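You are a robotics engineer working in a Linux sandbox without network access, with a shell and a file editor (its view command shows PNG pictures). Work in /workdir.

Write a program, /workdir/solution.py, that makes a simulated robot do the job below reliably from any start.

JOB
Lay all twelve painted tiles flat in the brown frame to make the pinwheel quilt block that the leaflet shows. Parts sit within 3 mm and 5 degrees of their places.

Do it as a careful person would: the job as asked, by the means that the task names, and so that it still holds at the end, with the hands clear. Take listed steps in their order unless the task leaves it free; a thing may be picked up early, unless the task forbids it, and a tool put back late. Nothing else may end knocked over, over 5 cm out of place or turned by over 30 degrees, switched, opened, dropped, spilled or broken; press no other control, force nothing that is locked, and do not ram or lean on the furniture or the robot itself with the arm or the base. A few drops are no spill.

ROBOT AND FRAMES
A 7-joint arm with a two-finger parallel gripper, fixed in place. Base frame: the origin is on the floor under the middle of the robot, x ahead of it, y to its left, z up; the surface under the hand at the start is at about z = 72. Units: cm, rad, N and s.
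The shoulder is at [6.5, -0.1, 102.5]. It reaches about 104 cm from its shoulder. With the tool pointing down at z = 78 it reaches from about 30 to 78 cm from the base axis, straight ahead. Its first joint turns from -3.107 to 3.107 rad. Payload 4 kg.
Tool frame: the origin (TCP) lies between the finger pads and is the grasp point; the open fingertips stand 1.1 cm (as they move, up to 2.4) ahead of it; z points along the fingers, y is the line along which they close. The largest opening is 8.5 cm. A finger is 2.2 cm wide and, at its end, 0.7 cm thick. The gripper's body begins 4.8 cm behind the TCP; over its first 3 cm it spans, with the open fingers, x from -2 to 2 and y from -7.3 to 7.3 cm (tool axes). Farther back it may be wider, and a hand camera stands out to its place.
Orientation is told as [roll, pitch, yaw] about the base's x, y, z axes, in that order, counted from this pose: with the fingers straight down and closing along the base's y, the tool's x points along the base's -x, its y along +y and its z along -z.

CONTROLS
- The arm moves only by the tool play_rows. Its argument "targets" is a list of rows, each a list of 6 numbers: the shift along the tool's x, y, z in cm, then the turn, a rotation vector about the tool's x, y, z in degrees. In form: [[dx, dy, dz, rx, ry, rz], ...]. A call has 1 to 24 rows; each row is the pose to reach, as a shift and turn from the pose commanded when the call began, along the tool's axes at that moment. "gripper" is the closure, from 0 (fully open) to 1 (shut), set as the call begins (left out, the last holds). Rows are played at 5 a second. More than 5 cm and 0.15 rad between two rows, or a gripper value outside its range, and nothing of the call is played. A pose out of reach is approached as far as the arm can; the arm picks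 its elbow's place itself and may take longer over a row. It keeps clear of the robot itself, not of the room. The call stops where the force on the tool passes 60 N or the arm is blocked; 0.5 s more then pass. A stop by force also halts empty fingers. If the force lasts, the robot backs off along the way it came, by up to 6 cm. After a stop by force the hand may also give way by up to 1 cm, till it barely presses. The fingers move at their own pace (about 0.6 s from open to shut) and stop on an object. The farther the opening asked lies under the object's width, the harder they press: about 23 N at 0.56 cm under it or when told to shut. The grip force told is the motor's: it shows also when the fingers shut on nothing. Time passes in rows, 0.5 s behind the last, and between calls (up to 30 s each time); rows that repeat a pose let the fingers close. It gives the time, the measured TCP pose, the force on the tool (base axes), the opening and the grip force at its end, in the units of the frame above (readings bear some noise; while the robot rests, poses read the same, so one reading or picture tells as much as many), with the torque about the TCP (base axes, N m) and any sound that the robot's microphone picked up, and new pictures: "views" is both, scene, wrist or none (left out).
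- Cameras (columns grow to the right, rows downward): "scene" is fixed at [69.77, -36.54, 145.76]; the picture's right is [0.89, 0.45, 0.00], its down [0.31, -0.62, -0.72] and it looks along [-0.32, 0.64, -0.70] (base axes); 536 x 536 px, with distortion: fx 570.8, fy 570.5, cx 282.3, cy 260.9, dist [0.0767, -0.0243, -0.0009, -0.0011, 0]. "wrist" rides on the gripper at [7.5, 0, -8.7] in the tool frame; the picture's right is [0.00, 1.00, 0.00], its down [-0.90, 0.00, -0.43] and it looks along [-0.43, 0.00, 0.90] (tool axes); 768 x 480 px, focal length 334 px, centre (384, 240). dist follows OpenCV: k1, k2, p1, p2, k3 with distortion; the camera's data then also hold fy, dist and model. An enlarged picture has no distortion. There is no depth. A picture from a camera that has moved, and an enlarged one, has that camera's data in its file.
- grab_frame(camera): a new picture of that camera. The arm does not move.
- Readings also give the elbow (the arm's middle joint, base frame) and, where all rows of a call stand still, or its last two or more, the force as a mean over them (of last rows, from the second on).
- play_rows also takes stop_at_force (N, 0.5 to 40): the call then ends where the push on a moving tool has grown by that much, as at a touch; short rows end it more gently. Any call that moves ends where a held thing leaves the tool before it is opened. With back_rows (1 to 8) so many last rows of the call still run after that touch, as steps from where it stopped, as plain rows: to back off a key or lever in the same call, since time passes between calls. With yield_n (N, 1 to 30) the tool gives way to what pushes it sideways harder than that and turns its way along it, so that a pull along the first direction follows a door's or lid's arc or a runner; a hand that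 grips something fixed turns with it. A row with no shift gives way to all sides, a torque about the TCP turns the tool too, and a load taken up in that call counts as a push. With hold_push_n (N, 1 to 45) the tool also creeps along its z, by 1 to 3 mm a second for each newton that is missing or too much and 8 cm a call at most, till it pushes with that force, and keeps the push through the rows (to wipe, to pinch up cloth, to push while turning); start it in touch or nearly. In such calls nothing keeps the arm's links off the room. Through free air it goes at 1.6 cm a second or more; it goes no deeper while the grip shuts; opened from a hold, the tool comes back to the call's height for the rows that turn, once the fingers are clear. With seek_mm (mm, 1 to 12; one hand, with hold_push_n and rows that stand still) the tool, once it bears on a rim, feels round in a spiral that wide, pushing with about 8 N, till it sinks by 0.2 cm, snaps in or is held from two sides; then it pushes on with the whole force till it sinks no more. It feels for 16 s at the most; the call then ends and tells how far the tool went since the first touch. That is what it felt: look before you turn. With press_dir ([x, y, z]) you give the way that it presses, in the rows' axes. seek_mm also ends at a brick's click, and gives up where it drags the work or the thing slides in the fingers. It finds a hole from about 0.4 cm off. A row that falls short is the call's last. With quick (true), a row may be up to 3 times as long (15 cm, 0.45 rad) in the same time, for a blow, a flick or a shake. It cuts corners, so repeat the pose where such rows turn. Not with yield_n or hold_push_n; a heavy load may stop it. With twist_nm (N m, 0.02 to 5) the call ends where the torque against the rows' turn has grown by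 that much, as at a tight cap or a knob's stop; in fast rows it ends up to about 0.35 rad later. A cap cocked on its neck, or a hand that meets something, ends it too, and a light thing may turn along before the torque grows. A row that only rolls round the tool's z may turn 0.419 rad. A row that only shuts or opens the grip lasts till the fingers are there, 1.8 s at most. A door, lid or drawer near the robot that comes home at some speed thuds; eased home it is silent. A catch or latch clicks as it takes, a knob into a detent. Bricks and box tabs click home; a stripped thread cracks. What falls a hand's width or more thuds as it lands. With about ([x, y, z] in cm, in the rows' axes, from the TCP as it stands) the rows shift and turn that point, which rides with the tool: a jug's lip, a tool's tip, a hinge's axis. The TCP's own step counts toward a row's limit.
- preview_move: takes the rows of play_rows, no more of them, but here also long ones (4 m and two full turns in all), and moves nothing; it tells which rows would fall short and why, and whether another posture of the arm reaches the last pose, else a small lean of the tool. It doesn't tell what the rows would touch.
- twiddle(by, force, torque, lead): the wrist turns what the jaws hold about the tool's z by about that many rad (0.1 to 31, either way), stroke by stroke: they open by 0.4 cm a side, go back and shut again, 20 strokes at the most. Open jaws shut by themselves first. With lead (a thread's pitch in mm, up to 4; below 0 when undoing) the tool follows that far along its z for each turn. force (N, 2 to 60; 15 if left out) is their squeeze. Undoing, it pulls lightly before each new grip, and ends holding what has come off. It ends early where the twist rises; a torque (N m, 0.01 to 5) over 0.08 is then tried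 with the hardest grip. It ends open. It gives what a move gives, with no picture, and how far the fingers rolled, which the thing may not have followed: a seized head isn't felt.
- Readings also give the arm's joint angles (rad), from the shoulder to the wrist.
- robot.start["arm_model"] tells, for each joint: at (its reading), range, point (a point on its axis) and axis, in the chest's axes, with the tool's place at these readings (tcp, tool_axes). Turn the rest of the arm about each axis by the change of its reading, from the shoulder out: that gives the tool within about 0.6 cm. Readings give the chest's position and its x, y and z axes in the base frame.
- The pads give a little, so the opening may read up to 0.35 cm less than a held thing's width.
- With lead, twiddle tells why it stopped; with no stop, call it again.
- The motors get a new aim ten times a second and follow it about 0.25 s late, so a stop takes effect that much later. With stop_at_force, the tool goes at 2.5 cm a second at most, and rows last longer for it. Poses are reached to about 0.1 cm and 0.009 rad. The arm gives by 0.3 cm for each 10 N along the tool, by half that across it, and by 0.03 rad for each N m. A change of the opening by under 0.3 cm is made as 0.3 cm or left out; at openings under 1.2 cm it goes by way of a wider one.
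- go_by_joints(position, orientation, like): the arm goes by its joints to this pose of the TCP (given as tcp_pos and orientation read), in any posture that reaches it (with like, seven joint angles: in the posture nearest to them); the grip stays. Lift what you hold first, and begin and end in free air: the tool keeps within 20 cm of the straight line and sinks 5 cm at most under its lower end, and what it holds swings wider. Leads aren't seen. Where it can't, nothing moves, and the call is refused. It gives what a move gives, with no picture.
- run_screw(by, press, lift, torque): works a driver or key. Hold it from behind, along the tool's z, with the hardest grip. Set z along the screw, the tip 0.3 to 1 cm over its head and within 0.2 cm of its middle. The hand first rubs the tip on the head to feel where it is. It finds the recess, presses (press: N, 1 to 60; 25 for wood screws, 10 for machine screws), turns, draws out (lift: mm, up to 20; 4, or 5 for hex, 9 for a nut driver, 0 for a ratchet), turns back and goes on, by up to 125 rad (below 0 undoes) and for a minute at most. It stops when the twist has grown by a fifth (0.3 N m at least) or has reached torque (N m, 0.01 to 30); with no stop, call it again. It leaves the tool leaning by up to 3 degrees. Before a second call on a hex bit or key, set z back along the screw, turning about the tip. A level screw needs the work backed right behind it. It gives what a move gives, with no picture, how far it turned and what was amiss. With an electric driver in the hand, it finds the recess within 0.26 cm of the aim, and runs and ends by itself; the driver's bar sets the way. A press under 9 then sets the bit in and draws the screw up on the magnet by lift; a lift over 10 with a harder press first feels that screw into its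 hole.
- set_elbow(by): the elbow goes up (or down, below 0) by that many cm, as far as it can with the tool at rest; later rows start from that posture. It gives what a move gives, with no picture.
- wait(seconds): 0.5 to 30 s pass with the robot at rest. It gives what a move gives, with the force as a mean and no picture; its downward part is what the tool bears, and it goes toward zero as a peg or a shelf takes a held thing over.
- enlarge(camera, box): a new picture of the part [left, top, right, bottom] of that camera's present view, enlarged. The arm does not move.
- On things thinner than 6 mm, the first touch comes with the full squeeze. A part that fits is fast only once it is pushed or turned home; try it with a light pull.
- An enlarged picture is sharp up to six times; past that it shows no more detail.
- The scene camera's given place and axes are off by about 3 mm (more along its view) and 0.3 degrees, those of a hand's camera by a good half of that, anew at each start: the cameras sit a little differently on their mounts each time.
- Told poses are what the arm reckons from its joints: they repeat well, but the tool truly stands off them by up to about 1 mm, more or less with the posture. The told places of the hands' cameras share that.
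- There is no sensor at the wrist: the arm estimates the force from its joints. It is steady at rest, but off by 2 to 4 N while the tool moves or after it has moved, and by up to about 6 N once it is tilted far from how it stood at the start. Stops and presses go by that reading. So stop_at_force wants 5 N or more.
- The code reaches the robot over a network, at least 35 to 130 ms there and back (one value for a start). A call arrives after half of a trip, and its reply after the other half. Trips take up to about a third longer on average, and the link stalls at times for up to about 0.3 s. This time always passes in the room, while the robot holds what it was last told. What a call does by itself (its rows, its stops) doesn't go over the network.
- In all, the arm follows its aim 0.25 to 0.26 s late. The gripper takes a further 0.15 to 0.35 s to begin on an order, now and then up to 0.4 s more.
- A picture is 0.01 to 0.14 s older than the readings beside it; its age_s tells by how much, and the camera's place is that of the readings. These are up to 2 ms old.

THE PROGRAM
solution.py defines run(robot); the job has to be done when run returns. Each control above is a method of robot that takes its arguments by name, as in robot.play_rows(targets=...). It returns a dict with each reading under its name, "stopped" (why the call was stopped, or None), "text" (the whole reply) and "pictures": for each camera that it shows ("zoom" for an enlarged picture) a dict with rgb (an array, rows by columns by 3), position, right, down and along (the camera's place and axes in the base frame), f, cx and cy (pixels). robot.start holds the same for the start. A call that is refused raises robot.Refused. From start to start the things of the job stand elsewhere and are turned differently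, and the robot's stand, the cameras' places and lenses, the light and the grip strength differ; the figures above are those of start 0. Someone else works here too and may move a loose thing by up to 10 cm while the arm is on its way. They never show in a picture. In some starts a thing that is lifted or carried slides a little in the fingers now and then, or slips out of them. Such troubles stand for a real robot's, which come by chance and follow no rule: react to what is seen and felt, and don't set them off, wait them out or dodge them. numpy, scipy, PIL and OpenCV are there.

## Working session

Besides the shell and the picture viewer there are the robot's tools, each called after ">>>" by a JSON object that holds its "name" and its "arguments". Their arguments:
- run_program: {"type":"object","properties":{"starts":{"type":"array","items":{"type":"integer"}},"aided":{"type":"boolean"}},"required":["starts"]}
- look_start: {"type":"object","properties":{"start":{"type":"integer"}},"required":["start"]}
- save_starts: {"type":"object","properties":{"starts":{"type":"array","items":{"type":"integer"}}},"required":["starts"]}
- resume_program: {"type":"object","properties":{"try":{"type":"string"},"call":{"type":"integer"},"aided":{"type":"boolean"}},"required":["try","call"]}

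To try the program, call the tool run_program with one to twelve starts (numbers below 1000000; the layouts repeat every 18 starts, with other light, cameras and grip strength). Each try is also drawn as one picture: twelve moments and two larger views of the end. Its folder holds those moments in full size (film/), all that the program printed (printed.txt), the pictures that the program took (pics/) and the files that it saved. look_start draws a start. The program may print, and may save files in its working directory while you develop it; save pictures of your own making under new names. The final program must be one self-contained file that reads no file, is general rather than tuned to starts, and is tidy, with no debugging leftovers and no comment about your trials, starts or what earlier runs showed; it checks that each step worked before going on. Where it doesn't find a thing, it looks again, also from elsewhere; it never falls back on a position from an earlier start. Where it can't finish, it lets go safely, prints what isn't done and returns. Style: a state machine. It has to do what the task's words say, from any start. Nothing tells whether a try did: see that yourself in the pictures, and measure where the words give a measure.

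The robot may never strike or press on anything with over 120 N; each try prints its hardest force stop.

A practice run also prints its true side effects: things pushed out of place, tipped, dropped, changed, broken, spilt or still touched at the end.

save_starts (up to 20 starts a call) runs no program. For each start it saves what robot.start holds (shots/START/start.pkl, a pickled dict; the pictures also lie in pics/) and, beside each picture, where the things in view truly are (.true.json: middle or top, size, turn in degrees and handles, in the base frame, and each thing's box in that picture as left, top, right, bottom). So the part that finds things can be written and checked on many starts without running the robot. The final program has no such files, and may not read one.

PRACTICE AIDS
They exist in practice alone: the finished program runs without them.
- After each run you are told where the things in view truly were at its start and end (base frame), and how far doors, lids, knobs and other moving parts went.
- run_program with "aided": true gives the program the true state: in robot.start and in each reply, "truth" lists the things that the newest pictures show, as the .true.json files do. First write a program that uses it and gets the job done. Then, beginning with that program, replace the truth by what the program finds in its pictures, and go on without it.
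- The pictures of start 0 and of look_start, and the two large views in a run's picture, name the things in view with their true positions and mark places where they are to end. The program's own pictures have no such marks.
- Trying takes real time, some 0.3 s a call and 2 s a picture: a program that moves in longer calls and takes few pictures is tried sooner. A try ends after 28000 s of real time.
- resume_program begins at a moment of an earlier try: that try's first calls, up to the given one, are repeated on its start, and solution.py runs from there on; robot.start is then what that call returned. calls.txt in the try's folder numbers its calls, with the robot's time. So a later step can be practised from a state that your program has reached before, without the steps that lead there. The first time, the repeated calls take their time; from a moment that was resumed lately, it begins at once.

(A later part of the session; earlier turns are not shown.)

View /workdir/dev/v.png

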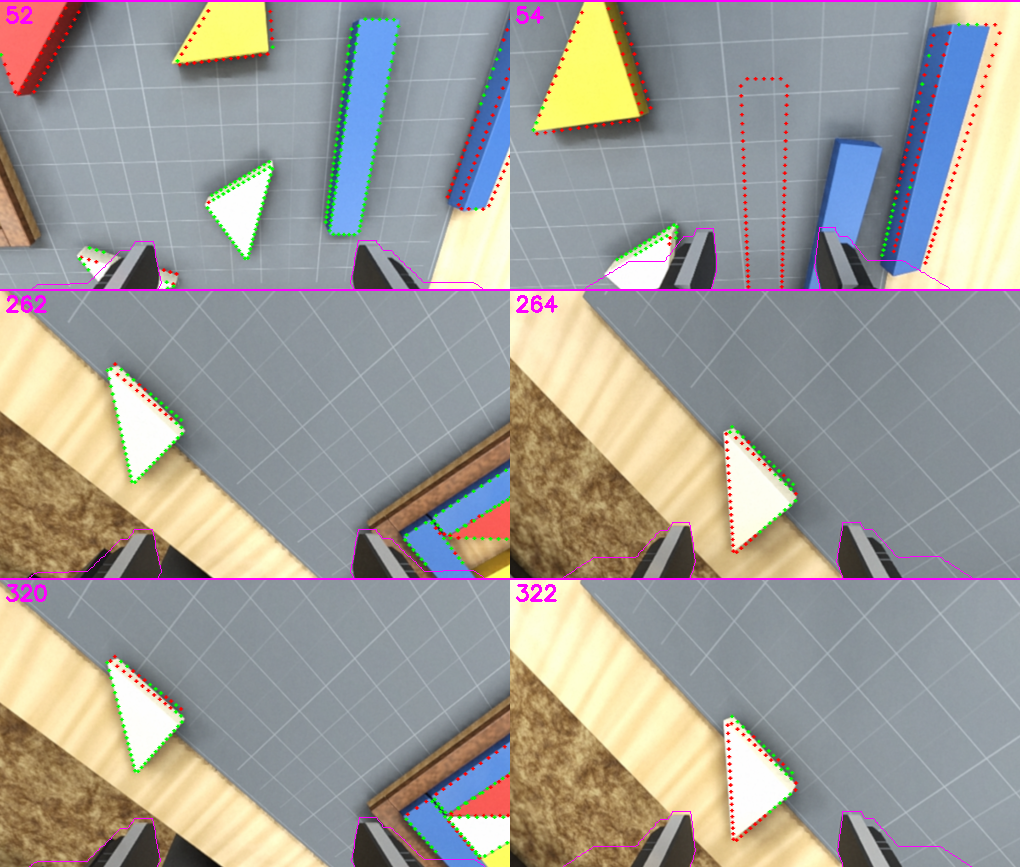

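```bash
cd /workdir && cat src/a_geometry.py src/b_vision.py
```

```text
"""Lay twelve painted tiles into the frame as the pinwheel quilt block of the leaflet.

Lengths are in cm and angles in rad. Tiles, frame, board and leaflet are prisms of known shape
whose poses are fitted to the edges in the hand camera's pictures. The state machine is class Job.
"""
from collections import Counter, namedtuple
from contextlib import suppress
from itertools import product

import cv2
import numpy as np
from scipy.spatial.transform import Rotation

# ---------------------------------------------------------------- the things and the design

THICK = 1.4
PATCH, BORDER, SEAM = 6.0, 2.4, 0.06
FRAME_OUTER, FRAME_INNER = 20.06, 16.9
FRAME_HEIGHT, RIM_HEIGHT = 1.5, 0.7
BOARD_LENGTH, BOARD_WIDTH, BOARD_THICK = 88.0, 29.5, 0.6
LEAFLET_WIDTH, LEAFLET_HEIGHT, LEAFLET_LEAN = 42.0, 30.3, np.radians(30)
TABLE_Z = 72.0
SHIFT_ALLOWED, TURN_ALLOWED = 0.3, np.radians(5)
UP = np.array([0.0, 0.0, 1.0])


def rectangle(length, width):
    return np.array([[-1, -1], [1, -1], [1, 1], [-1, 1]]) * [length / 2, width / 2]


# A tile's origin is the middle of its top face's grip line, and its y axis runs along that line.
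TRIANGLE_HEIGHT = PATCH / np.sqrt(2) - SEAM / 2 * (1 + np.sqrt(2))
TRIANGLE = np.array([[-1, -0.5], [1, -0.5], [0, 0.5]]) * TRIANGLE_HEIGHT
STRIP = rectangle(2 * PATCH + BORDER - SEAM, BORDER - SEAM)
OUTLINES = {"blue": STRIP, "red": TRIANGLE, "yellow": TRIANGLE, "cream": TRIANGLE}


def wrap(angle, period=2 * np.pi):
    return (angle + period / 2) % period - period / 2


def heading(angle):
    return np.array([np.cos(angle), np.sin(angle), 0.0])


def turn(vector):
    return cv2.Rodrigues(np.asarray(vector, float))[0]


def turn_vector(matrix):
    return Rotation.from_matrix(matrix).as_rotvec()


def norm(vector):
    return float(np.linalg.norm(vector))


def ramp(value, low, high):
    return np.clip((value - low) / (high - low), 0.0, 1.0)


def grid(*axes):
    return np.array(list(product(*axes)), float)


class Pose:
    """A place p and axes R. a @ b chains two poses, and a(points) carries points out of a."""

    def __init__(self, p=(0, 0, 0), R=None):
        self.p = np.array(p, float)
        self.R = np.eye(3) if R is None else np.array(R, float)

    @staticmethod
    def level(p, yaw):
        return Pose(p, turn(UP * yaw))

    def __matmul__(self, other):
        return Pose(self(other.p), self.R @ other.R)

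    def __call__(self, points):
        return np.asarray(points, float) @ self.R.T + self.p

    def inverse(self):
        return Pose(-self.R.T @ self.p, self.R.T)

    def moved(self, shift, spin=(0, 0, 0)):
        return Pose(self.p + shift, turn(spin) @ self.R)

    def step_to(self, other):
        return np.r_[other.p - self.p, turn_vector(other.R @ self.R.T)]

    def flat_at(self, z):
        return Pose.level((*self.p[:2], z), self.yaw)

    @property
    def yaw(self):
        return float(np.arctan2(self.R[1, 0] - self.R[0, 1], self.R[0, 0] + self.R[1, 1]))

    @property
    def tilt(self):
        return float(np.arccos(np.clip(self.R[2, 2], -1, 1)))


def spun(angle):
    return Pose.level((0, 0, 0), angle)


def outward_normals(outline):
    sides = np.roll(outline, -1, -2) - outline
    return sides[..., ::-1] * [1, -1] / np.linalg.norm(sides, axis=-1, keepdims=True)


def gap_between(outlines, other):
    """The gap between each of some convex outlines and another one; negative where they overlap."""
    def beyond(a, b):
        offsets = b[..., None, :, :] - a[..., :, None, :]
        return (offsets * outward_normals(a)[..., None, :]).sum(-1).min(-1).max(-1)

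    return np.maximum(beyond(outlines, other), beyond(other, outlines))


class Prism:
    """A convex outline, counter-clockwise, that reaches from its pose down by its depth."""

    def __init__(self, colour, outline, depth, pose):
        self.colour, self.outline, self.depth, self.pose = colour, outline, depth, pose
        self.normals = outward_normals(outline)
        self.offsets = (self.normals * outline).sum(1)

    def top(self):
        return self.pose(np.c_[self.outline, np.zeros(len(self.outline))])

    def corners(self):
        return np.vstack([self.top(), self.top() - self.pose.R[:, 2] * self.depth])

    def rims(self):
        """The top face's edges as (start, end, height of the wall under it)."""
        return [(a, b, self.depth) for a, b in zip(self.outline, np.roll(self.outline, -1, 0))]

    def parts(self):
        return [self]

    def heights_over_faces(self, points, margin=0.0):
        local = self.pose.inverse()(np.atleast_2d(points))
        sides = local[:, :2] @ self.normals.T - self.offsets
        return np.c_[sides, local[:, 2], -self.depth - local[:, 2]] - margin

    def distance(self, points):
        """A lower bound of the points' distance from the prism; negative inside it."""
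        return self.heights_over_faces(points).max(1)

    def room_under(self, points):
        """How far the points can sink until one of them meets the top face."""
        heights = self.heights_over_faces(points)
        return heights[heights[:, :-2].max(1) < 0.2, -2].min(initial=np.inf)

    def hides(self, eye, points, margin=0.0):
        start, end = self.heights_over_faces(eye, margin), self.heights_over_faces(points, margin)
        rate = end - start
        rate[np.abs(rate) < 1e-9] = 1e-9
        crossing = -start / rate
        enter = np.where(rate < 0, crossing, 0.0).max(1)
        leave = np.where(rate > 0, crossing, 1.0).min(1)
        return enter < np.minimum(leave, 1.0)


class Tile(Prism):
    def __init__(self, colour, pose):
        super().__init__(colour, OUTLINES[colour], THICK, pose)
        self.width = float(np.ptp(self.outline[:, 1]))

    def ways(self, pose):
        """The poses that look the same: a strip may lie either way round."""
        return [pose, pose @ spun(np.pi)] if self.colour == "blue" else [pose]

    def face_points(self):
        """Points spread over the top face, away from its edges."""
        points = grid(np.arange(-7, 7.1, 0.5), np.arange(-2, 2.1, 0.5), [0])
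        return self.pose(points[(points[:, :2] @ self.normals.T - self.offsets).max(1) < -0.3])


class Frame(Prism):
    """The frame. Its origin is level with the rim, and its y axis points to the leaflet."""

    def __init__(self, pose):
        super().__init__("brown", rectangle(FRAME_OUTER, FRAME_OUTER), FRAME_HEIGHT, pose)

    def rims(self):
        inner = rectangle(FRAME_INNER, FRAME_INNER)
        return super().rims() + [(b, a, RIM_HEIGHT) for a, b in zip(inner, np.roll(inner, -1, 0))]

    def rails(self):
        rail = rectangle(FRAME_OUTER, (FRAME_OUTER - FRAME_INNER) / 2) + [0, (FRAME_OUTER + FRAME_INNER) / 4]
        return [Prism("brown", rail, FRAME_HEIGHT, self.pose @ spun(k * np.pi / 2)) for k in range(4)]

    def parts(self):
        floor = Prism("wood", self.outline, FRAME_HEIGHT - RIM_HEIGHT, self.pose.moved(-UP * RIM_HEIGHT))
        return self.rails() + [floor]


def leaflet_on(foot):
    """The leaflet with the room behind it, from the level pose of its lower edge's middle."""
    sheet = foot @ Pose(R=turn((np.pi / 2 - LEAFLET_LEAN, 0, 0))) @ Pose((0, LEAFLET_HEIGHT / 2, 0))
    return Prism("cream", rectangle(LEAFLET_WIDTH, LEAFLET_HEIGHT), 20.0, sheet)


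# A tile's place in the frame's axes, and the aim for it, a little farther out to widen the last gaps.
Slot = namedtuple("Slot", "colour place aim")


def slots(colour, quarters, x, y, yaw, outward):
    place = Pose.level((x, y, THICK - RIM_HEIGHT), yaw)
    return [Slot(colour, spun(k * np.pi / 2) @ place, spun(k * np.pi / 2) @ place.moved((*outward, 0)))
            for k in quarters]


DESIGN = (slots("blue", range(4), BORDER / 2, PATCH + BORDER / 2, 0, (0.06, 0.1))
          + slots("red", (1, 3), -PATCH / 4, PATCH * 3 / 4, -np.pi / 4, (0, 0.11))
          + slots("yellow", (0, 2), -PATCH / 4, PATCH * 3 / 4, -np.pi / 4, (0, 0.11))
          + slots("cream", range(4), PATCH / 4, PATCH * 3 / 4, np.pi / 4, (0.05, 0.02)))

# ---------------------------------------------------------------- the hand's shape

FINGER_WIDTH = 2.2
DOWN = np.diag([1.0, -1.0, -1.0])
CAMERA = np.array([7.5, 0.0, -8.7])
HAND_BODY = np.vstack([grid((-2.5, 2.5), (-7.5, 0, 7.5), (-4.8, -9)), grid((6, 10), (-4.5, 0, 4.5), (-7, -12)),
                       grid((-5, 5), (-5, 5), (-12, -18, -24, -30))])


def hand_down(p, facing):
    """The tool pointing down, with its camera standing out in the direction of the angle facing."""
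    return Pose.level(p, facing) @ Pose(R=DOWN)


def facing_of(tool):
    return Pose(R=tool.R @ DOWN).yaw


def fingertip_lead(opening):
    """How far the fingertips stand ahead of the TCP; they swing on a link."""
    return float(np.sqrt(5.75 ** 2 - (opening / 2 - 0.55) ** 2) - 3.32)


def finger_points(opening):
    """Points on the ends of both fingers, in tool axes."""
    pad = grid(np.linspace(-0.5, 0.5, 5) * FINGER_WIDTH, (0.05, 0.4, 0.75), (0, -1))
    back = np.vstack([grid((-0.8, 0, 0.8), [1.2], [-0.3]), grid((-0.8, 0, 0.8), [1.5], (-1.2, -2.4))])
    finger = np.vstack([pad, back]) + [0, opening / 2, fingertip_lead(opening)]
    return np.vstack([finger, finger * [1, -1, 1]])


def hand_blocks(opening):
    """Corner points, in tool axes, of convex blocks that enclose the fingers and the palm."""
    half, tip = opening / 2, fingertip_lead(opening)

    def slab(x, inner, outer, z):
        return [[sx * x, y, z] for sx in (-1, 1) for y in (inner, outer)]

    finger = [slab(1.1, half, half + 0.75, tip) + slab(1.1, half, half + 0.75, tip - 3.8),
              slab(0.8, half + 0.3, half + 1.3, tip - 0.2) + slab(0.8, half + 0.3, half + 1.9, tip - 4.0),
              slab(2.0, half + 0.2, half + 2.0, tip - 3.6) + slab(2.0, 0.7, 7.3, -6.5)]
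    palm = slab(3.0, -3.5, 3.5, -5.4) + slab(3.0, -3.5, 3.5, -7.0)
    return [np.array(block) * [1, side, 1] for block in finger for side in (-1, 1)] + [np.array(palm)]

# ---------------------------------------------------------------- seeing

USUAL_GREY = np.log(np.array([96.0, 103.0, 109.0]) / 255)
GAMMA = 2.2
EDGE_INSET = 0.024  # Edges are rounded, so they show this far inside the outline.

# How far a fit may shift a body along its x, y, z and turn it about them, and its search widths.
BLOCK_SPREAD = (0.3, 0.3, 0.08, 0.002, 0.002, 0.02)
FLAT_SPREAD = (0.3, 0.3, 0.01, 0.002, 0.002, 0.05)
HELD_SPREAD = (0.5, 0.1, 0.3, 0.01, 0.15, 0.015)
LOOSE_SPREAD = (1.0, 1.0, 0.6, 0.2, 0.2, 0.3)
FINE_REACHES = (0.3, 0.15, 0.1, 0.06, 0.05)


def colour_share(colour, shades):
    """How surely log colours, taken relative to the board's grey, are of the named paint."""
    light = shades[..., 1]
    red, blue = shades[..., 0] - light, shades[..., 2] - light
    warmth = red - blue / 2
    if colour == "blue":
        return ramp(blue - red, 0.25, 0.45) * ramp(light, -1.6, -1.3)
    if colour == "red":
        return ramp(red + blue, 0.3, 0.5)
    if colour == "yellow":
        return ramp(-blue - 1.5 * red, 0.15, 0.35) * ramp(light, -0.5, -0.2)
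    if colour == "cream":
        return ramp(warmth, 0.29, 0.22) * ramp(warmth, 0.02, 0.07) * ramp(light, 0.2, 0.45)
    if colour == "brown":
        return ramp(warmth, 0.12, 0.24) * ramp(light, 0.4, 0.22) * ramp(red + blue, 0.5, 0.3)
    if colour == "paper":
        return ramp(warmth, 0.26, 0.17) * ramp(warmth, 0.07, 0.13) * ramp(light, 0.0, 0.2)
    if colour == "wood":
        return ramp(warmth, 0.15, 0.25) * ramp(light, 0.1, 0.3)
    return ramp(np.hypot(red, blue), 0.15, 0.08) * ramp(light, -0.9, -0.6) * ramp(light, 0.55, 0.4)


def sample(image, uv):
    flat = np.asarray(uv, np.float32).reshape(-1, uv.shape[-2], 2)
    values = cv2.remap(image, flat, None, cv2.INTER_LINEAR)
    return values.reshape(uv.shape[:-1] + image.shape[2:])


class View:
    """A picture with its camera. mount is the true camera's pose in the told camera's axes."""

    def __init__(self, picture, grey=USUAL_GREY, mount=Pose()):
        rgb = np.ascontiguousarray(picture["rgb"])
        self.f = float(picture["f"])
        self.centre = np.array([picture["cx"], picture["cy"]]) - 0.5
        if picture.get("dist") is not None:
            ideal = np.array([[self.f, 0, self.centre[0]], [0, self.f, self.centre[1]], [0, 0, 1]])
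            real = ideal.copy()
            real[1, 1] = picture.get("fy", self.f)
            rgb = cv2.undistort(rgb, real, np.asarray(picture["dist"], float), None, ideal)
        axes = np.column_stack([picture["right"], picture["down"], picture["along"]])
        self.told = Pose(picture["position"], Rotation.from_matrix(axes).as_matrix())
        self.camera = self.told @ mount
        self.light = cv2.GaussianBlur(((rgb.astype(np.float32) + 4) / 255) ** GAMMA, (0, 0), 0.7)
        self.grey = grey
        self.clear = np.zeros(rgb.shape[:2], np.float32)
        self.clear[2:-2, 2:-2] = 1

    def project(self, points):
        local = self.camera.inverse()(points)
        return self.centre + self.f * local[..., :2] / np.maximum(local[..., 2:], 0.5)

    def blank_hand(self, tool, opening):
        for block in hand_blocks(opening):
            hull = cv2.convexHull(np.round(self.project(tool(block))).astype(np.int32))
            cv2.fillConvexPoly(self.clear, hull, 0)

    def shade_of(self, light):
        return np.log(np.maximum(light, 1e-4)) / GAMMA - self.grey

    def shades(self, uv):
        """Log colours relative to the grey at these pixels, and whether the pixels are in plain sight."""
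        return self.shade_of(sample(self.light, uv)), sample(self.clear, uv) > 0.99

    def paint(self, colour, points):
        """The colour's share at each of the points, and which of them are in plain sight."""
        shades, seen = self.shades(self.project(points))
        return colour_share(colour, shades) * seen, seen

    def learn_grey(self, points):
        """Take the board's grey from these points, most of which lie on it."""
        shades, seen = self.shades(self.project(points))
        red, blue = shades[:, 0] - shades[:, 1], shades[:, 2] - shades[:, 1]
        greyish = seen & (np.abs(red) < 0.16) & (np.abs(blue) < 0.16) & (np.abs(shades[:, 1]) < 0.7)
        greyish &= red - blue < 0.17
        if greyish.sum() >= 40:
            self.grey = self.grey + np.median(shades[greyish], axis=0)


class Plan:
    """A view redrawn as seen from straight above, over a level rectangle around a pose."""

    def __init__(self, view, pose, half_length, half_width, cell):
        xs, ys = np.arange(-half_length, half_length, cell), np.arange(-half_width, half_width, cell)
        self.pose, self.cell = pose, cell
        self.points = pose(np.stack([*np.meshgrid(xs, ys), np.zeros((len(ys), len(xs)))], -1))
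        self.shades, self.seen = view.shades(view.project(self.points))

    def share(self, colour):
        return (colour_share(colour, self.shades) * self.seen).astype(np.float32)

    def stencil(self, points, radius):
        """The convex hull of points, given as offsets in base axes, drawn around a kernel's middle."""
        kernel = np.zeros((2 * radius + 1,) * 2, np.uint8)
        cells = (np.asarray(points) @ self.pose.R)[:, :2] / self.cell + radius
        cv2.fillConvexPoly(kernel, cv2.convexHull(np.round(cells * 16).astype(np.int32)), 1, shift=4)
        return kernel.astype(np.float32)


def mean_under(kernel, share, seen, least_seen):
    """The mean share under a kernel at every place; it fades where too little is in sight."""
    total = cv2.filter2D(share, -1, kernel, borderType=cv2.BORDER_CONSTANT)
    area = cv2.filter2D(seen, -1, kernel, borderType=cv2.BORDER_CONSTANT)
    return total / np.maximum(area, least_seen * kernel.sum())


def spot_frame(view, rim_z):
    """The best match for a brown square with no grey inside and grey around: (score, pose)."""
    plan = Plan(view, Pose((30, 0, rim_z)), 62, 90, 0.4)
    seen = plan.seen.astype(np.float32)
    brown, grey = plan.share("brown"), plan.share("grey")
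    filling = np.max([plan.share(colour) for colour in ("wood", *OUTLINES)], axis=0)
    best = (0.0, None)
    for yaw in np.radians(np.arange(0, 90, 3)):
        hole, rim, gap, surround = [
            plan.stencil(spun(yaw)(np.c_[rectangle(side, side), np.zeros(4)]), 46)
            for side in (FRAME_INNER - 0.3, FRAME_OUTER - 0.4, FRAME_OUTER + 1, FRAME_OUTER + 5)]
        score = (mean_under(rim - hole, brown, seen, 0.8) * mean_under(hole, filling, seen, 0.8)
                 * np.minimum(mean_under(surround - gap, grey, seen, 0.7), 0.7) / 0.7)
        at = np.unravel_index(score.argmax(), score.shape)
        if score[at] > best[0]:
            best = (float(score[at]), Pose.level(plan.points[at], yaw))
    return best


def spot_leaflet(views, frame_pose):
    """The leaflet behind the frame that best has paper inside its lower rim and none outside."""
    def lower_rim(inset):
        sides = grid(np.array([-1, 1]) * (LEAFLET_WIDTH / 2 - inset), np.arange(1, 14.0), [0])
        return np.vstack([grid(np.arange(-20, 20.1, 1.5), [inset], [0]), sides]) - [0, LEAFLET_HEIGHT / 2, 0]

    def contrast(leaflets):
        rims = np.array([leaflet.pose(np.vstack([lower_rim(0.5), lower_rim(-0.7)])) for leaflet in leaflets])
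        total = 0
        for view in views:
            (inside, outside), seen = (np.split(values, 2, axis=1) for values in view.paint("paper", rims))
            total = total + ((inside - outside) * seen[0] * seen[1]).sum(1)
        return total

    best = np.array([0.0, 17.0, 0.0])
    for stride, counts in ((np.array([1.0, 0.7, 0.035]), (12, 7, 6)), (np.array([0.3, 0.2, 0.01]), (4, 4, 4))):
        places = best + grid(*(range(-count, count + 1) for count in counts)) * stride
        leaflets = [leaflet_on(frame_pose @ Pose.level((x, y, -FRAME_HEIGHT - BOARD_THICK), yaw))
                    for x, y, yaw in places]
        scores = contrast(leaflets)
        best = places[scores.argmax()]
    return leaflets[scores.argmax()]


def spot_tiles(view, plan, colour, known=()):
    """Tiles of a colour, taken as lying flat, that match the plan: a list of (score, tile)."""
    share = plan.share(colour)
    for tile in known:
        patch = share > 0
        share[patch] *= ~tile.hides(view.camera.p, plan.points[patch], 0.15)
    solid = cv2.morphologyEx((share > 0.5).astype(np.uint8), cv2.MORPH_OPEN, np.ones((3, 3), np.uint8))
    outline = np.c_[OUTLINES[colour], np.zeros(len(OUTLINES[colour]))]
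    radius, rim = int(10 / plan.cell) if colour == "blue" else int(7.5 / plan.cell), round(0.7 / plan.cell)
    found = []
    for left, top, width, height, area in cv2.connectedComponentsWithStats(solid)[2][1:]:
        if not 5 < area * plan.cell ** 2 < 260:
            continue
        window = np.s_[max(top - 3 * rim, 0):top + height + 3 * rim, max(left - 3 * rim, 0):left + width + 3 * rim]
        part, seen, points = share[window].copy(), plan.seen[window].astype(np.float32), plan.points[window]
        ray = plan.points[top + height // 2, left + width // 2] - view.camera.p
        foot = ray * THICK / (ray[2] - THICK)
        stencils = []
        for yaw in np.radians(np.arange(0, 180, 3) if colour == "blue" else np.arange(0, 360, 6)):
            face = spun(yaw)(outline)
            body = plan.stencil(np.vstack([face, face + foot]), radius)
            around = cv2.dilate(body, np.ones((2 * rim + 1,) * 2, np.uint8)) - body
            face = plan.stencil(face, radius)
            stencils.append((yaw, face if colour == "cream" else body, around))
        while part.sum() * plan.cell ** 2 > 5:
            scores = np.array([mean_under(body, part, seen, 0.75) - mean_under(around, part, seen, 0.5)
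                               for _, body, around in stencils])
            index, *at = np.unravel_index(scores.argmax(), scores.shape)
            if scores.max() < 0.5:
                break
            tile = Tile(colour, Pose.level(points[tuple(at)], stencils[index][0]))
            found.append((float(scores.max()), tile))
            part *= ~tile.hides(view.camera.p, points.reshape(-1, 3), 0.3).reshape(part.shape)
    return found


def edge_samples(view, body, others, spacing):
    """Points on the body's visible edges, with the edges' directions and which are top edges."""
    points, directions, on_top, wall_widths = [], [], [], []
    eye = body.pose.inverse()(view.camera.p)
    for a, b, wall in body.rims():
        length = norm(b - a)
        count = max(3, int(length / spacing))
        along = np.r_[b - a, 0] / length
        top = np.r_[a, 0] + np.cross(UP, along) * EDGE_INSET + np.linspace(0.35, length - 0.35, count)[:, None] * along
        facing = (eye[:2] - a) @ [along[1], -along[0]] > 0
        for drop in (0.0, wall) if facing else (0.0,):
            points.append(top - UP * drop)
            directions.append(np.tile(along, (count, 1)))
            on_top.append(np.full(count, drop == 0))
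            wall_widths.append(np.full(count, wall * facing))
    points, directions = body.pose(np.vstack(points)), np.vstack(directions) @ body.pose.R.T
    on_top, wall_widths = np.concatenate(on_top), np.concatenate(wall_widths)
    keep = np.ones(len(points), bool)
    for other in others:
        if other is not body and norm(other.pose.p - body.pose.p) < 24:
            for part in other.parts():
                raised = part.pose.p[2] > points[:, 2] + 0.3
                keep &= ~part.hides(view.camera.p, points + UP * 0.2 * ~raised[:, None], 0.12)
    return points[keep], directions[keep], on_top[keep], wall_widths[keep]


def measure_edges(view, body, others, reach):
    """Find the body's edges in the view within about reach of where they should be.

    Returns the edge points, for each the vector whose product with a shift of the point is its
    shift across the edge, the shift that the picture asks for, and a weight from 0 to 1.
    """
    scale = view.f / max(norm(body.pose.p - view.camera.p), 5.0)
    points, directions, on_top, walls = edge_samples(view, body, others, max(0.45, 7 / scale))
    if not len(points):
        return points, points, np.zeros(0), np.zeros(0)
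    uv = view.project(points)
    tangent = view.project(points + directions * 0.01) - uv
    tangent /= np.linalg.norm(tangent, axis=1)[:, None] + 1e-12
    normal = np.c_[-tangent[:, 1], tangent[:, 0]]
    wall_px = np.abs(((view.project(points - body.pose.R[:, 2] * walls[:, None]) - uv) * normal).sum(1))
    spread = max(reach * scale, 1.2)
    offsets = np.arange(-np.ceil(2 * spread + 4), np.ceil(2 * spread + 4) + 0.1, 0.5)
    grid = (uv[:, None, None] + offsets[None, :, None, None] * normal[:, None, None]
            + np.arange(-3, 4, 1.5)[None, None, :, None] * tangent[:, None, None])
    grid = grid.reshape(len(uv), -1, 2)
    seen = (sample(view.clear, grid) > 0.99).reshape(len(uv), len(offsets), -1).all(2)
    profile = sample(view.light, grid).reshape(len(uv), len(offsets), -1, 3).mean(2)
    shades = view.shade_of(profile)
    paint = colour_share(body.colour, shades)

    def shifted(values, steps):
        return values[:, np.clip(np.arange(len(offsets)) + steps, 0, len(offsets) - 1)]

    slope = np.linalg.norm(shifted(profile, 1) - shifted(profile, -1), axis=2)
    contrast = np.linalg.norm(shifted(shades, 3) - shifted(shades, -3), axis=2)
    peak = (slope >= shifted(slope, 1)) & (slope > shifted(slope, -1)) & shifted(seen, 3) & shifted(seen, -4)
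    inside, outside = shifted(paint, -4), shifted(paint, 4)
    inner_end = shifted(shades, -8) + shifted(shades, -6) - 2 * shifted(shades, -4)
    plain = np.exp(-(np.linalg.norm(inner_end, axis=2) / 0.45) ** 2)
    strength = contrast ** 2 / (contrast ** 2 + 0.1 ** 2)
    both_painted = (on_top & (wall_px > 3))[:, None] & (body.colour in ("blue", "red", "yellow"))
    suits = np.where(both_painted, 0.3 + 0.7 * outside, 1 - 0.5 * outside) * (0.25 + 0.75 * inside)
    if body.colour == "cream":
        suits = np.where(on_top[:, None], suits, 0.7)
    score = peak * strength * suits * np.where(on_top[:, None], 0.3 + 0.7 * plain, 1.0)
    score *= np.exp(-0.5 * (offsets / spread) ** 2)
    rows, best = np.arange(len(uv)), np.clip(score.argmax(1), 1, len(offsets) - 2)
    before, at, after = (slope[rows, best + k] for k in (-1, 0, 1))
    fine = np.clip(0.5 * (before - after) / np.minimum(before - 2 * at + after, -1e-6), -0.5, 0.5)
    miss = offsets[best] + 0.5 * fine
    weight = np.minimum(score[rows, best] * 2, 1.0)
    usable = seen[:, len(offsets) // 2 - 4] & seen[:, len(offsets) // 2 + 3] & (on_top | (wall_px > 3))
    local = view.camera.inverse()(points)
    across = np.c_[normal, -(normal * local[:, :2]).sum(1) / local[:, 2]] @ view.camera.R.T
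    across *= (view.f / local[:, 2] / scale)[:, None]
    return points[usable], across[usable], miss[usable] / scale, weight[usable]


def solve_step(jacobian, miss, weight, reach, prior_offset, prior_spread):
    """One robust least-squares step, held to a prior that lies prior_offset away."""
    noise, stiffness = max(reach / 2, 0.03), 1 / np.asarray(prior_spread) ** 2
    step = np.zeros(jacobian.shape[1])
    for width in (2.0, 1.0, 0.7):
        rest = (miss - jacobian @ step) / (noise * width)
        rows = jacobian.T * (weight / (1 + rest ** 2) / (2 * noise) ** 2)
        step = np.linalg.solve(rows @ jacobian + np.diag(stiffness), rows @ miss + stiffness * prior_offset)
    return step


def fit(bodies, views, others, spread, reaches):
    """Move the bodies as one until their edges match the views.

    spread tells how far they may shift along, and turn about, the first body's axes.
    Returns the share of their visible edges that match, and the number of points that do.
    """
    lead, first = bodies[0], bodies[0].pose
    axes = np.kron(np.eye(2), first.R)
    for reach in reaches:
        found = [measure_edges(view, body, others, reach) for view in views for body in bodies]
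        points, across, miss, weight = map(np.concatenate, zip(*found))
        if len(points) < 6:
            return 0.0, 0
        jacobian = np.c_[across, np.cross(points - lead.pose.p, across)] @ axes
        step = solve_step(jacobian, miss, weight, reach, lead.pose.step_to(first) @ axes, spread)
        change = Pose(lead.pose.p).moved(*(axes @ step).reshape(2, 3)) @ Pose(-lead.pose.p)
        for body in bodies:
            body.pose = change @ body.pose
    matching = (weight > 0.3) & (np.abs(miss - jacobian @ step) < max(reach, 0.06))
    return float(matching.mean()), int(matching.sum())


def fit_from(tile, starts, views, others, spread, good=0.9):
    """Fit a tile from one starting pose after another, until it matches well. Returns the best share."""
    best = (-1.0, tile.pose)
    for start in starts:
        tile.pose = start
        share, count = fit([tile], views, others, spread, (0.45, 0.3, 0.2, 0.12, 0.08, 0.05))
        share *= min(count / 10, 1.0)
        if share > best[0] + 0.03:
            best = (share, tile.pose)
        if share >= good:
            break
    tile.pose = best[1]
    return best[0]


def fit_loose(tile, views, others):
    """Fit a tile that may lie at a slant."""
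    slants = [(0, 0), (0.22, 0), (-0.22, 0), (0, 0.2), (0, -0.2)]
    starts = [tile.pose] + [tile.pose.flat_at(tile.pose.p[2]) @ Pose(R=turn((*slant, 0))) for slant in slants]
    return fit_from(tile, starts, views, others, LOOSE_SPREAD)


def locate_frame(view, rim_z, height_spread):
    """The frame's pose, up to quarter turns, wherever it shows in the view; else None."""
    score, guess = spot_frame(view, rim_z)
    frame = Frame(guess)
    if score > 0.35 and fit([frame], [view], [], (1, 1, height_spread, 0.002, 0.002, 0.1), (0.6, 0.4, 0.2, 0.1))[0] > 0.45:
        return frame.pose
    return None


def calibrate(frame, views):
    """Fit the hand camera's mount and the frame's place together. Returns (mount, matching share).

    Each view may be off a little by itself too, as the arm's joints are.
    """
    count, first = len(views), frame.pose
    spread = [0.3] * 3 + [0.006] * 3 + [3, 3, 0.01, 0.001, 0.001, 0.3] + ([0.03] * 3 + [0.0005] * 3) * count
    values = np.zeros(len(spread))
    for reach in (0.4, 0.3, 0.2, 0.1, 0.06, 0.05, 0.05):
        jacobians, misses, weights = [], [], []
        for index, view in enumerate(views):
            points, across, miss, weight = measure_edges(view, frame, [], reach)
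            by_camera = -np.c_[across @ view.told.R, np.cross(points - view.camera.p, across) @ view.told.R]
            by_frame = np.c_[across, np.cross(points - frame.pose.p, across)]
            jacobians.append(np.c_[by_camera, by_frame, np.kron(np.eye(count)[index], by_camera)])
            misses.append(miss)
            weights.append(weight)
        miss, weight = np.concatenate(misses), np.concatenate(weights)
        values += solve_step(np.vstack(jacobians), miss, weight, reach, -values, spread)
        frame.pose = first.moved(values[6:9], values[9:12])
        for view, own in zip(views, values[12:].reshape(count, 6) + values[:6]):
            view.camera = view.told @ Pose(own[:3], turn(own[3:]))
    return Pose(values[:3], turn(values[3:6])), float(((weight > 0.3) & (np.abs(miss) < 0.1)).mean())
```

```bash
cd /workdir && cat src/c_arm.py src/d_table.py
```

```text
# ---------------------------------------------------------------- the arm

WIDE_OPEN = 8.5
WRIST_REACH = (25.6, 72.4)
SWING_LIMIT = 2.65
TOUCH_FORCE = 6


class Stopped(Exception):
    """A move through free air was refused or did not arrive."""


class Arm:
    """The arm and its gripper. Rows count from the commanded pose, which aim keeps track of."""

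    def __init__(self, robot):
        self.robot = robot
        model = robot.start["arm_model"]
        joints = np.array(model["point"])
        self.shoulder = np.r_[joints[0, :2], joints[1, 2]] + robot.start["chest position"]
        self.wrist = -UP * norm(joints[5] - model["tcp"])
        self.read(robot.start)
        self.aim = self.pose

    def read(self, reply):
        axes = Rotation.from_euler("xyz", reply["orientation"]).as_matrix() @ turn(UP * np.pi) @ DOWN
        self.pose = Pose(reply["tcp_pos"], axes)
        self.opening, self.squeeze = reply["gripper_width"], reply["finger_force"]

    def call(self, control, **arguments):
        try:
            reply = control(**arguments)
        except self.robot.Refused as refusal:
            raise Stopped from refusal
        self.read(reply)
        return reply

    def azimuth(self, point):
        return float(np.arctan2(point[1] - self.shoulder[1], point[0] - self.shoulder[0]))

    def swing(self, tool):
        """The last joint's angle, about: zero with the camera on the side away from the robot."""
        return wrap(facing_of(tool) - self.azimuth(tool.p))

    def strain(self, tool):
        """Zero for an easy pose, one at the limit of the arm's reach or of its last joint."""
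        reach = norm(tool(self.wrist) - self.shoulder)
        return max(0.0, 1 - (reach - WRIST_REACH[0]) / 3, 1 - (WRIST_REACH[1] - reach) / 3,
                   1 - (SWING_LIMIT - abs(self.swing(tool))) / 0.6)

    def way(self, start, goal, stride):
        """Poses along the straight line, turning the way that keeps the last joint in its range."""
        spin = self.swing(goal) - self.swing(start) + wrap(self.azimuth(goal.p) - self.azimuth(start.p))
        leans = [turn_vector(end.R @ hand_down(end.p, facing_of(end)).R.T) for end in (start, goal)]
        count = int(max(norm(goal.p - start.p) / stride, (abs(spin) + norm(leans[1] - leans[0])) / 0.14)) + 1
        return [hand_down(start.p, facing_of(start) + spin * share).moved(
            (goal.p - start.p) * share, leans[0] + (leans[1] - leans[0]) * share)
            for share in np.arange(1, count + 1) / count]

    def play(self, poses, **options):
        """Go through the poses. Returns whether the last one was reached."""
        for first in range(0, len(poses), 24):
            batch = poses[first:first + 24]
            steps = [self.aim.inverse() @ pose for pose in batch]
            rows = [[*step.p.tolist(), *np.degrees(turn_vector(step.R)).tolist()] for step in steps]
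            reply = self.call(self.robot.play_rows, targets=rows, **options)
            error = batch[-1].step_to(self.pose)
            if reply["stopped"] or norm(error[:3]) > 1.0 or norm(error[3:]) > 0.06:
                self.aim = self.pose
                return False
            self.aim = batch[-1].moved(error[:3] / 4, error[3:] / 4)
        return True

    def move(self, *goals, stride=4.0, opening=None):
        """Go through free air by way of the goals, and come to rest."""
        poses = [self.aim]
        for goal in goals:
            poses += self.way(poses[-1], goal, stride)
        options = {} if opening is None else {"gripper": self.closure(opening)}
        if not self.play(poses[1:] + poses[-1:], **options):
            raise Stopped

    def creep(self, *goals, stride=0.2, force=TOUCH_FORCE):
        """Go slowly by way of the goals. Returns False if a touch ended the move."""
        poses = [self.aim]
        for goal in goals:
            poses += self.way(poses[-1], goal, stride)
        return self.play(poses[1:], stop_at_force=force)

    def unfold(self, goal):
        """Go to a pose high over the table, in the posture with the elbow up."""
        angles = Rotation.from_matrix(goal.R @ DOWN @ turn(UP * np.pi)).as_euler("xyz")
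        posture = [self.azimuth(goal.p), 0.35, 0.0, 1.55, 0.0, 1.25, self.swing(goal)]
        self.call(self.robot.go_by_joints, position=goal.p.tolist(), orientation=angles.tolist(), like=posture)
        self.aim = self.pose

    @staticmethod
    def closure(opening):
        return float(np.clip(1 - opening / WIDE_OPEN, 0, 1))

    def grip(self, opening):
        self.play([self.aim], gripper=self.closure(opening))

    @property
    def loaded(self):
        return self.opening > 0.8 and self.squeeze > 5

    def picture(self, camera="wrist", box=None):
        if box:
            return self.robot.enlarge(camera=camera, box=box)["pictures"]["zoom"]
        return self.robot.grab_frame(camera=camera)["pictures"][camera]


# ---------------------------------------------------------------- the table as last seen

class Table:
    """The frame, the board, the leaflet, the loose tiles, and the tiles laid, by their slot's number."""

    def __init__(self, frame_pose):
        self.frame, self.rim_z = Frame(frame_pose), frame_pose.p[2]
        outline = rectangle(BOARD_LENGTH, BOARD_WIDTH)
        self.board = Prism("grey", outline, BOARD_THICK, frame_pose.moved(-UP * FRAME_HEIGHT))
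        self.leaflet = None
        self.loose, self.laid = [], {}

    @property
    def seat_z(self):
        """The height of the top of a tile that lies flat in the frame."""
        return self.frame.pose.p[2] - RIM_HEIGHT + THICK

    def aim(self, number):
        return self.frame.pose @ DESIGN[number].aim

    def place(self, number):
        return self.frame.pose @ DESIGN[number].place

    def block(self):
        return [self.frame, *self.laid.values()]

    def things(self):
        return self.block() + self.loose

    def solids(self, near, but=None):
        """The convex parts that fingers or a tile could meet around a point."""
        top = Prism("wood", rectangle(400, 400), 5.0, self.board.pose.moved(-UP * BOARD_THICK))
        close = [thing for thing in self.things() if thing is not but and thing.distance(near)[0] < 14]
        return [top, self.board] + [part for thing in close for part in thing.parts()]

    def highest(self):
        return max(self.seat_z, *(thing.corners()[:, 2].max() for thing in self.things()))

    def bare_board(self):
        points = self.board.pose(grid(np.arange(-41, 42.0), np.arange(-12, 13.0), [0]))
        return points[self.frame.distance(points) > 1.5]

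    def beyond_board(self, points):
        """How far the points reach out over the board's edge; negative if they are all over the board."""
        return self.board.heights_over_faces(points)[:, :-2].max()

    def strays(self):
        """The loose tiles that lie in or on the frame, the uppermost first."""
        tiles = [tile for tile in self.loose if gap_between(tile.top()[:, :2], self.frame.top()[:, :2]) < -0.3]
        return sorted(tiles, key=lambda tile: -tile.pose.p[2])

    def nearest(self, colour, point, within):
        tiles = [tile for tile in self.loose if tile.colour == colour and norm(tile.pose.p - point) < within]
        return min(tiles, key=lambda tile: norm(tile.pose.p - point), default=None)

    def is_raised(self, tile):
        return tile.top()[:, 2].max() > self.seat_z + 0.3

    def misplacement(self, number):
        """How far a laid tile is from its place, as a share of what is allowed."""
        tile = self.laid[number]
        off = self.place(number).inverse() @ tile.pose
        line = grid([0], (-tile.width / 2, 0), [0])
        shift = np.linalg.norm((off(line) - line)[:, :2], axis=1).max()
        return np.inf if self.is_raised(tile) else max(shift / SHIFT_ALLOWED, abs(off.yaw) / TURN_ALLOWED)

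    def put_frame(self, pose):
        """Give the frame a new pose; the tiles in it go along."""
        step = self.frame.pose.step_to(pose)
        change = Pose(pose.p, turn(step[3:])) @ Pose(-self.frame.pose.p)
        for body in self.block():
            body.pose = change @ body.pose

    def refit_block(self, view, held=()):
        """Fit the frame and the tiles in it as one. Returns whether they match the view."""
        self.put_frame(self.frame.pose.flat_at(self.rim_z))
        return fit(self.block(), [view], self.things() + list(held), BLOCK_SPREAD, FINE_REACHES)[0] > 0.55

    def refit_laid(self, views):
        """Fit each laid tile by itself, and strike off those that no longer show at their slots."""
        for number, tile in list(self.laid.items()):
            others, last = [thing for thing in self.things() if thing is not tile], tile.pose
            share = fit_from(tile, [last.flat_at(self.seat_z), self.aim(number)], views, others, FLAT_SPREAD, 0.8)
            if share < 0.8:
                lifted = Tile(tile.colour, last if last.p[2] > self.seat_z + 0.2 else last.moved(UP * 0.6))
                lifted_share = fit_loose(lifted, views, others)
                if lifted_share > share + 0.12 and self.is_raised(lifted):
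                    tile.pose, share = lifted.pose, lifted_share
            if share < 0.45 or self.is_gone(views[-1], tile):
                del self.laid[number]

    def adopt(self, number):
        """Count a stray as laid if it has sunk into the frame close to this slot. Returns whether one has."""
        for tile in self.strays():
            sunk = tile.corners()[:, 2].min() < self.seat_z - THICK + 0.6
            for pose in tile.ways(tile.pose):
                off = self.place(number).inverse() @ pose
                if sunk and tile.colour == DESIGN[number].colour and norm(off.p[:2]) < 1.5 and abs(off.yaw) < 0.35:
                    self.loose.remove(tile)
                    tile.pose, self.laid[number] = pose, tile
                    return True
        return False

    def is_gone(self, view, tile, held=()):
        """Whether the tile's place is in sight and does not show its colour."""
        points = tile.face_points()
        share, seen = view.paint(tile.colour, points)
        for other in [*self.loose, *held]:
            if other is not tile:
                seen &= ~other.hides(view.camera.p, points + UP * 0.3)
        return seen.mean() > 0.4 and share[seen].mean() < 0.4

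    def take_stock(self, view, centre, radius, held=()):
        """Bring the loose tiles around a point up to date with a view."""
        self.loose = [tile for tile in self.loose
                      if norm(tile.pose.p - centre) > radius or not self.is_gone(view, tile, held)]
        plan = Plan(view, Pose((*centre[:2], self.board.pose.p[2] + THICK)), radius, radius, 0.25)
        known = [self.leaflet, *self.laid.values(), *held]
        for colour in OUTLINES:
            for score, tile in spot_tiles(view, plan, colour, known):
                if score + fit_loose(tile, [view], self.block() + list(held)) < 1.3:
                    continue
                points = tile.face_points()
                twins = [old for old in self.loose if old.colour == colour and np.median(old.distance(points)) < 0.6]
                if not twins or view.paint(colour, tile.top())[1].all():
                    self.loose = [old for old in self.loose if old not in twins] + [tile]

    def roomiest(self, number, rails=False):
        """The pose nearest a slot's aim that leaves ample room to the tiles around it, or the most room.

        With rails, the room to the frame's rim counts, and the tiles may be brushed.
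        """
        aim, outline = self.aim(number), OUTLINES[DESIGN[number].colour]
        around = [(tile, 0.2 * rails) for tile in self.laid.values()]
        around += [(rail, 0.0) for rail in self.frame.rails() if rails]
        around = [(aim.inverse()(body.top())[:, :2], give) for body, give in around]
        around = [(other, give) for other, give in around if gap_between(outline, other) < 1.0]
        best = np.zeros(3)
        for stride in (0.1, 0.03, 0.01):
            steps = best + grid(range(-4, 5), range(-4, 5), range(-2, 3)) * [stride, stride, stride / 6]
            across = np.c_[-outline[:, 1], outline[:, 0]]
            outlines = outline + steps[:, None, :2] + steps[:, None, 2:] * across
            room = np.full(len(steps), 0.3)
            for other, give in around:
                room = np.minimum(room, gap_between(outlines, other) + give)
            best = steps[(room - 0.1 * np.linalg.norm(steps * [1, 1, 8], axis=1)).argmax()]
        return aim @ Pose.level((*best[:2], 0), best[2])
```

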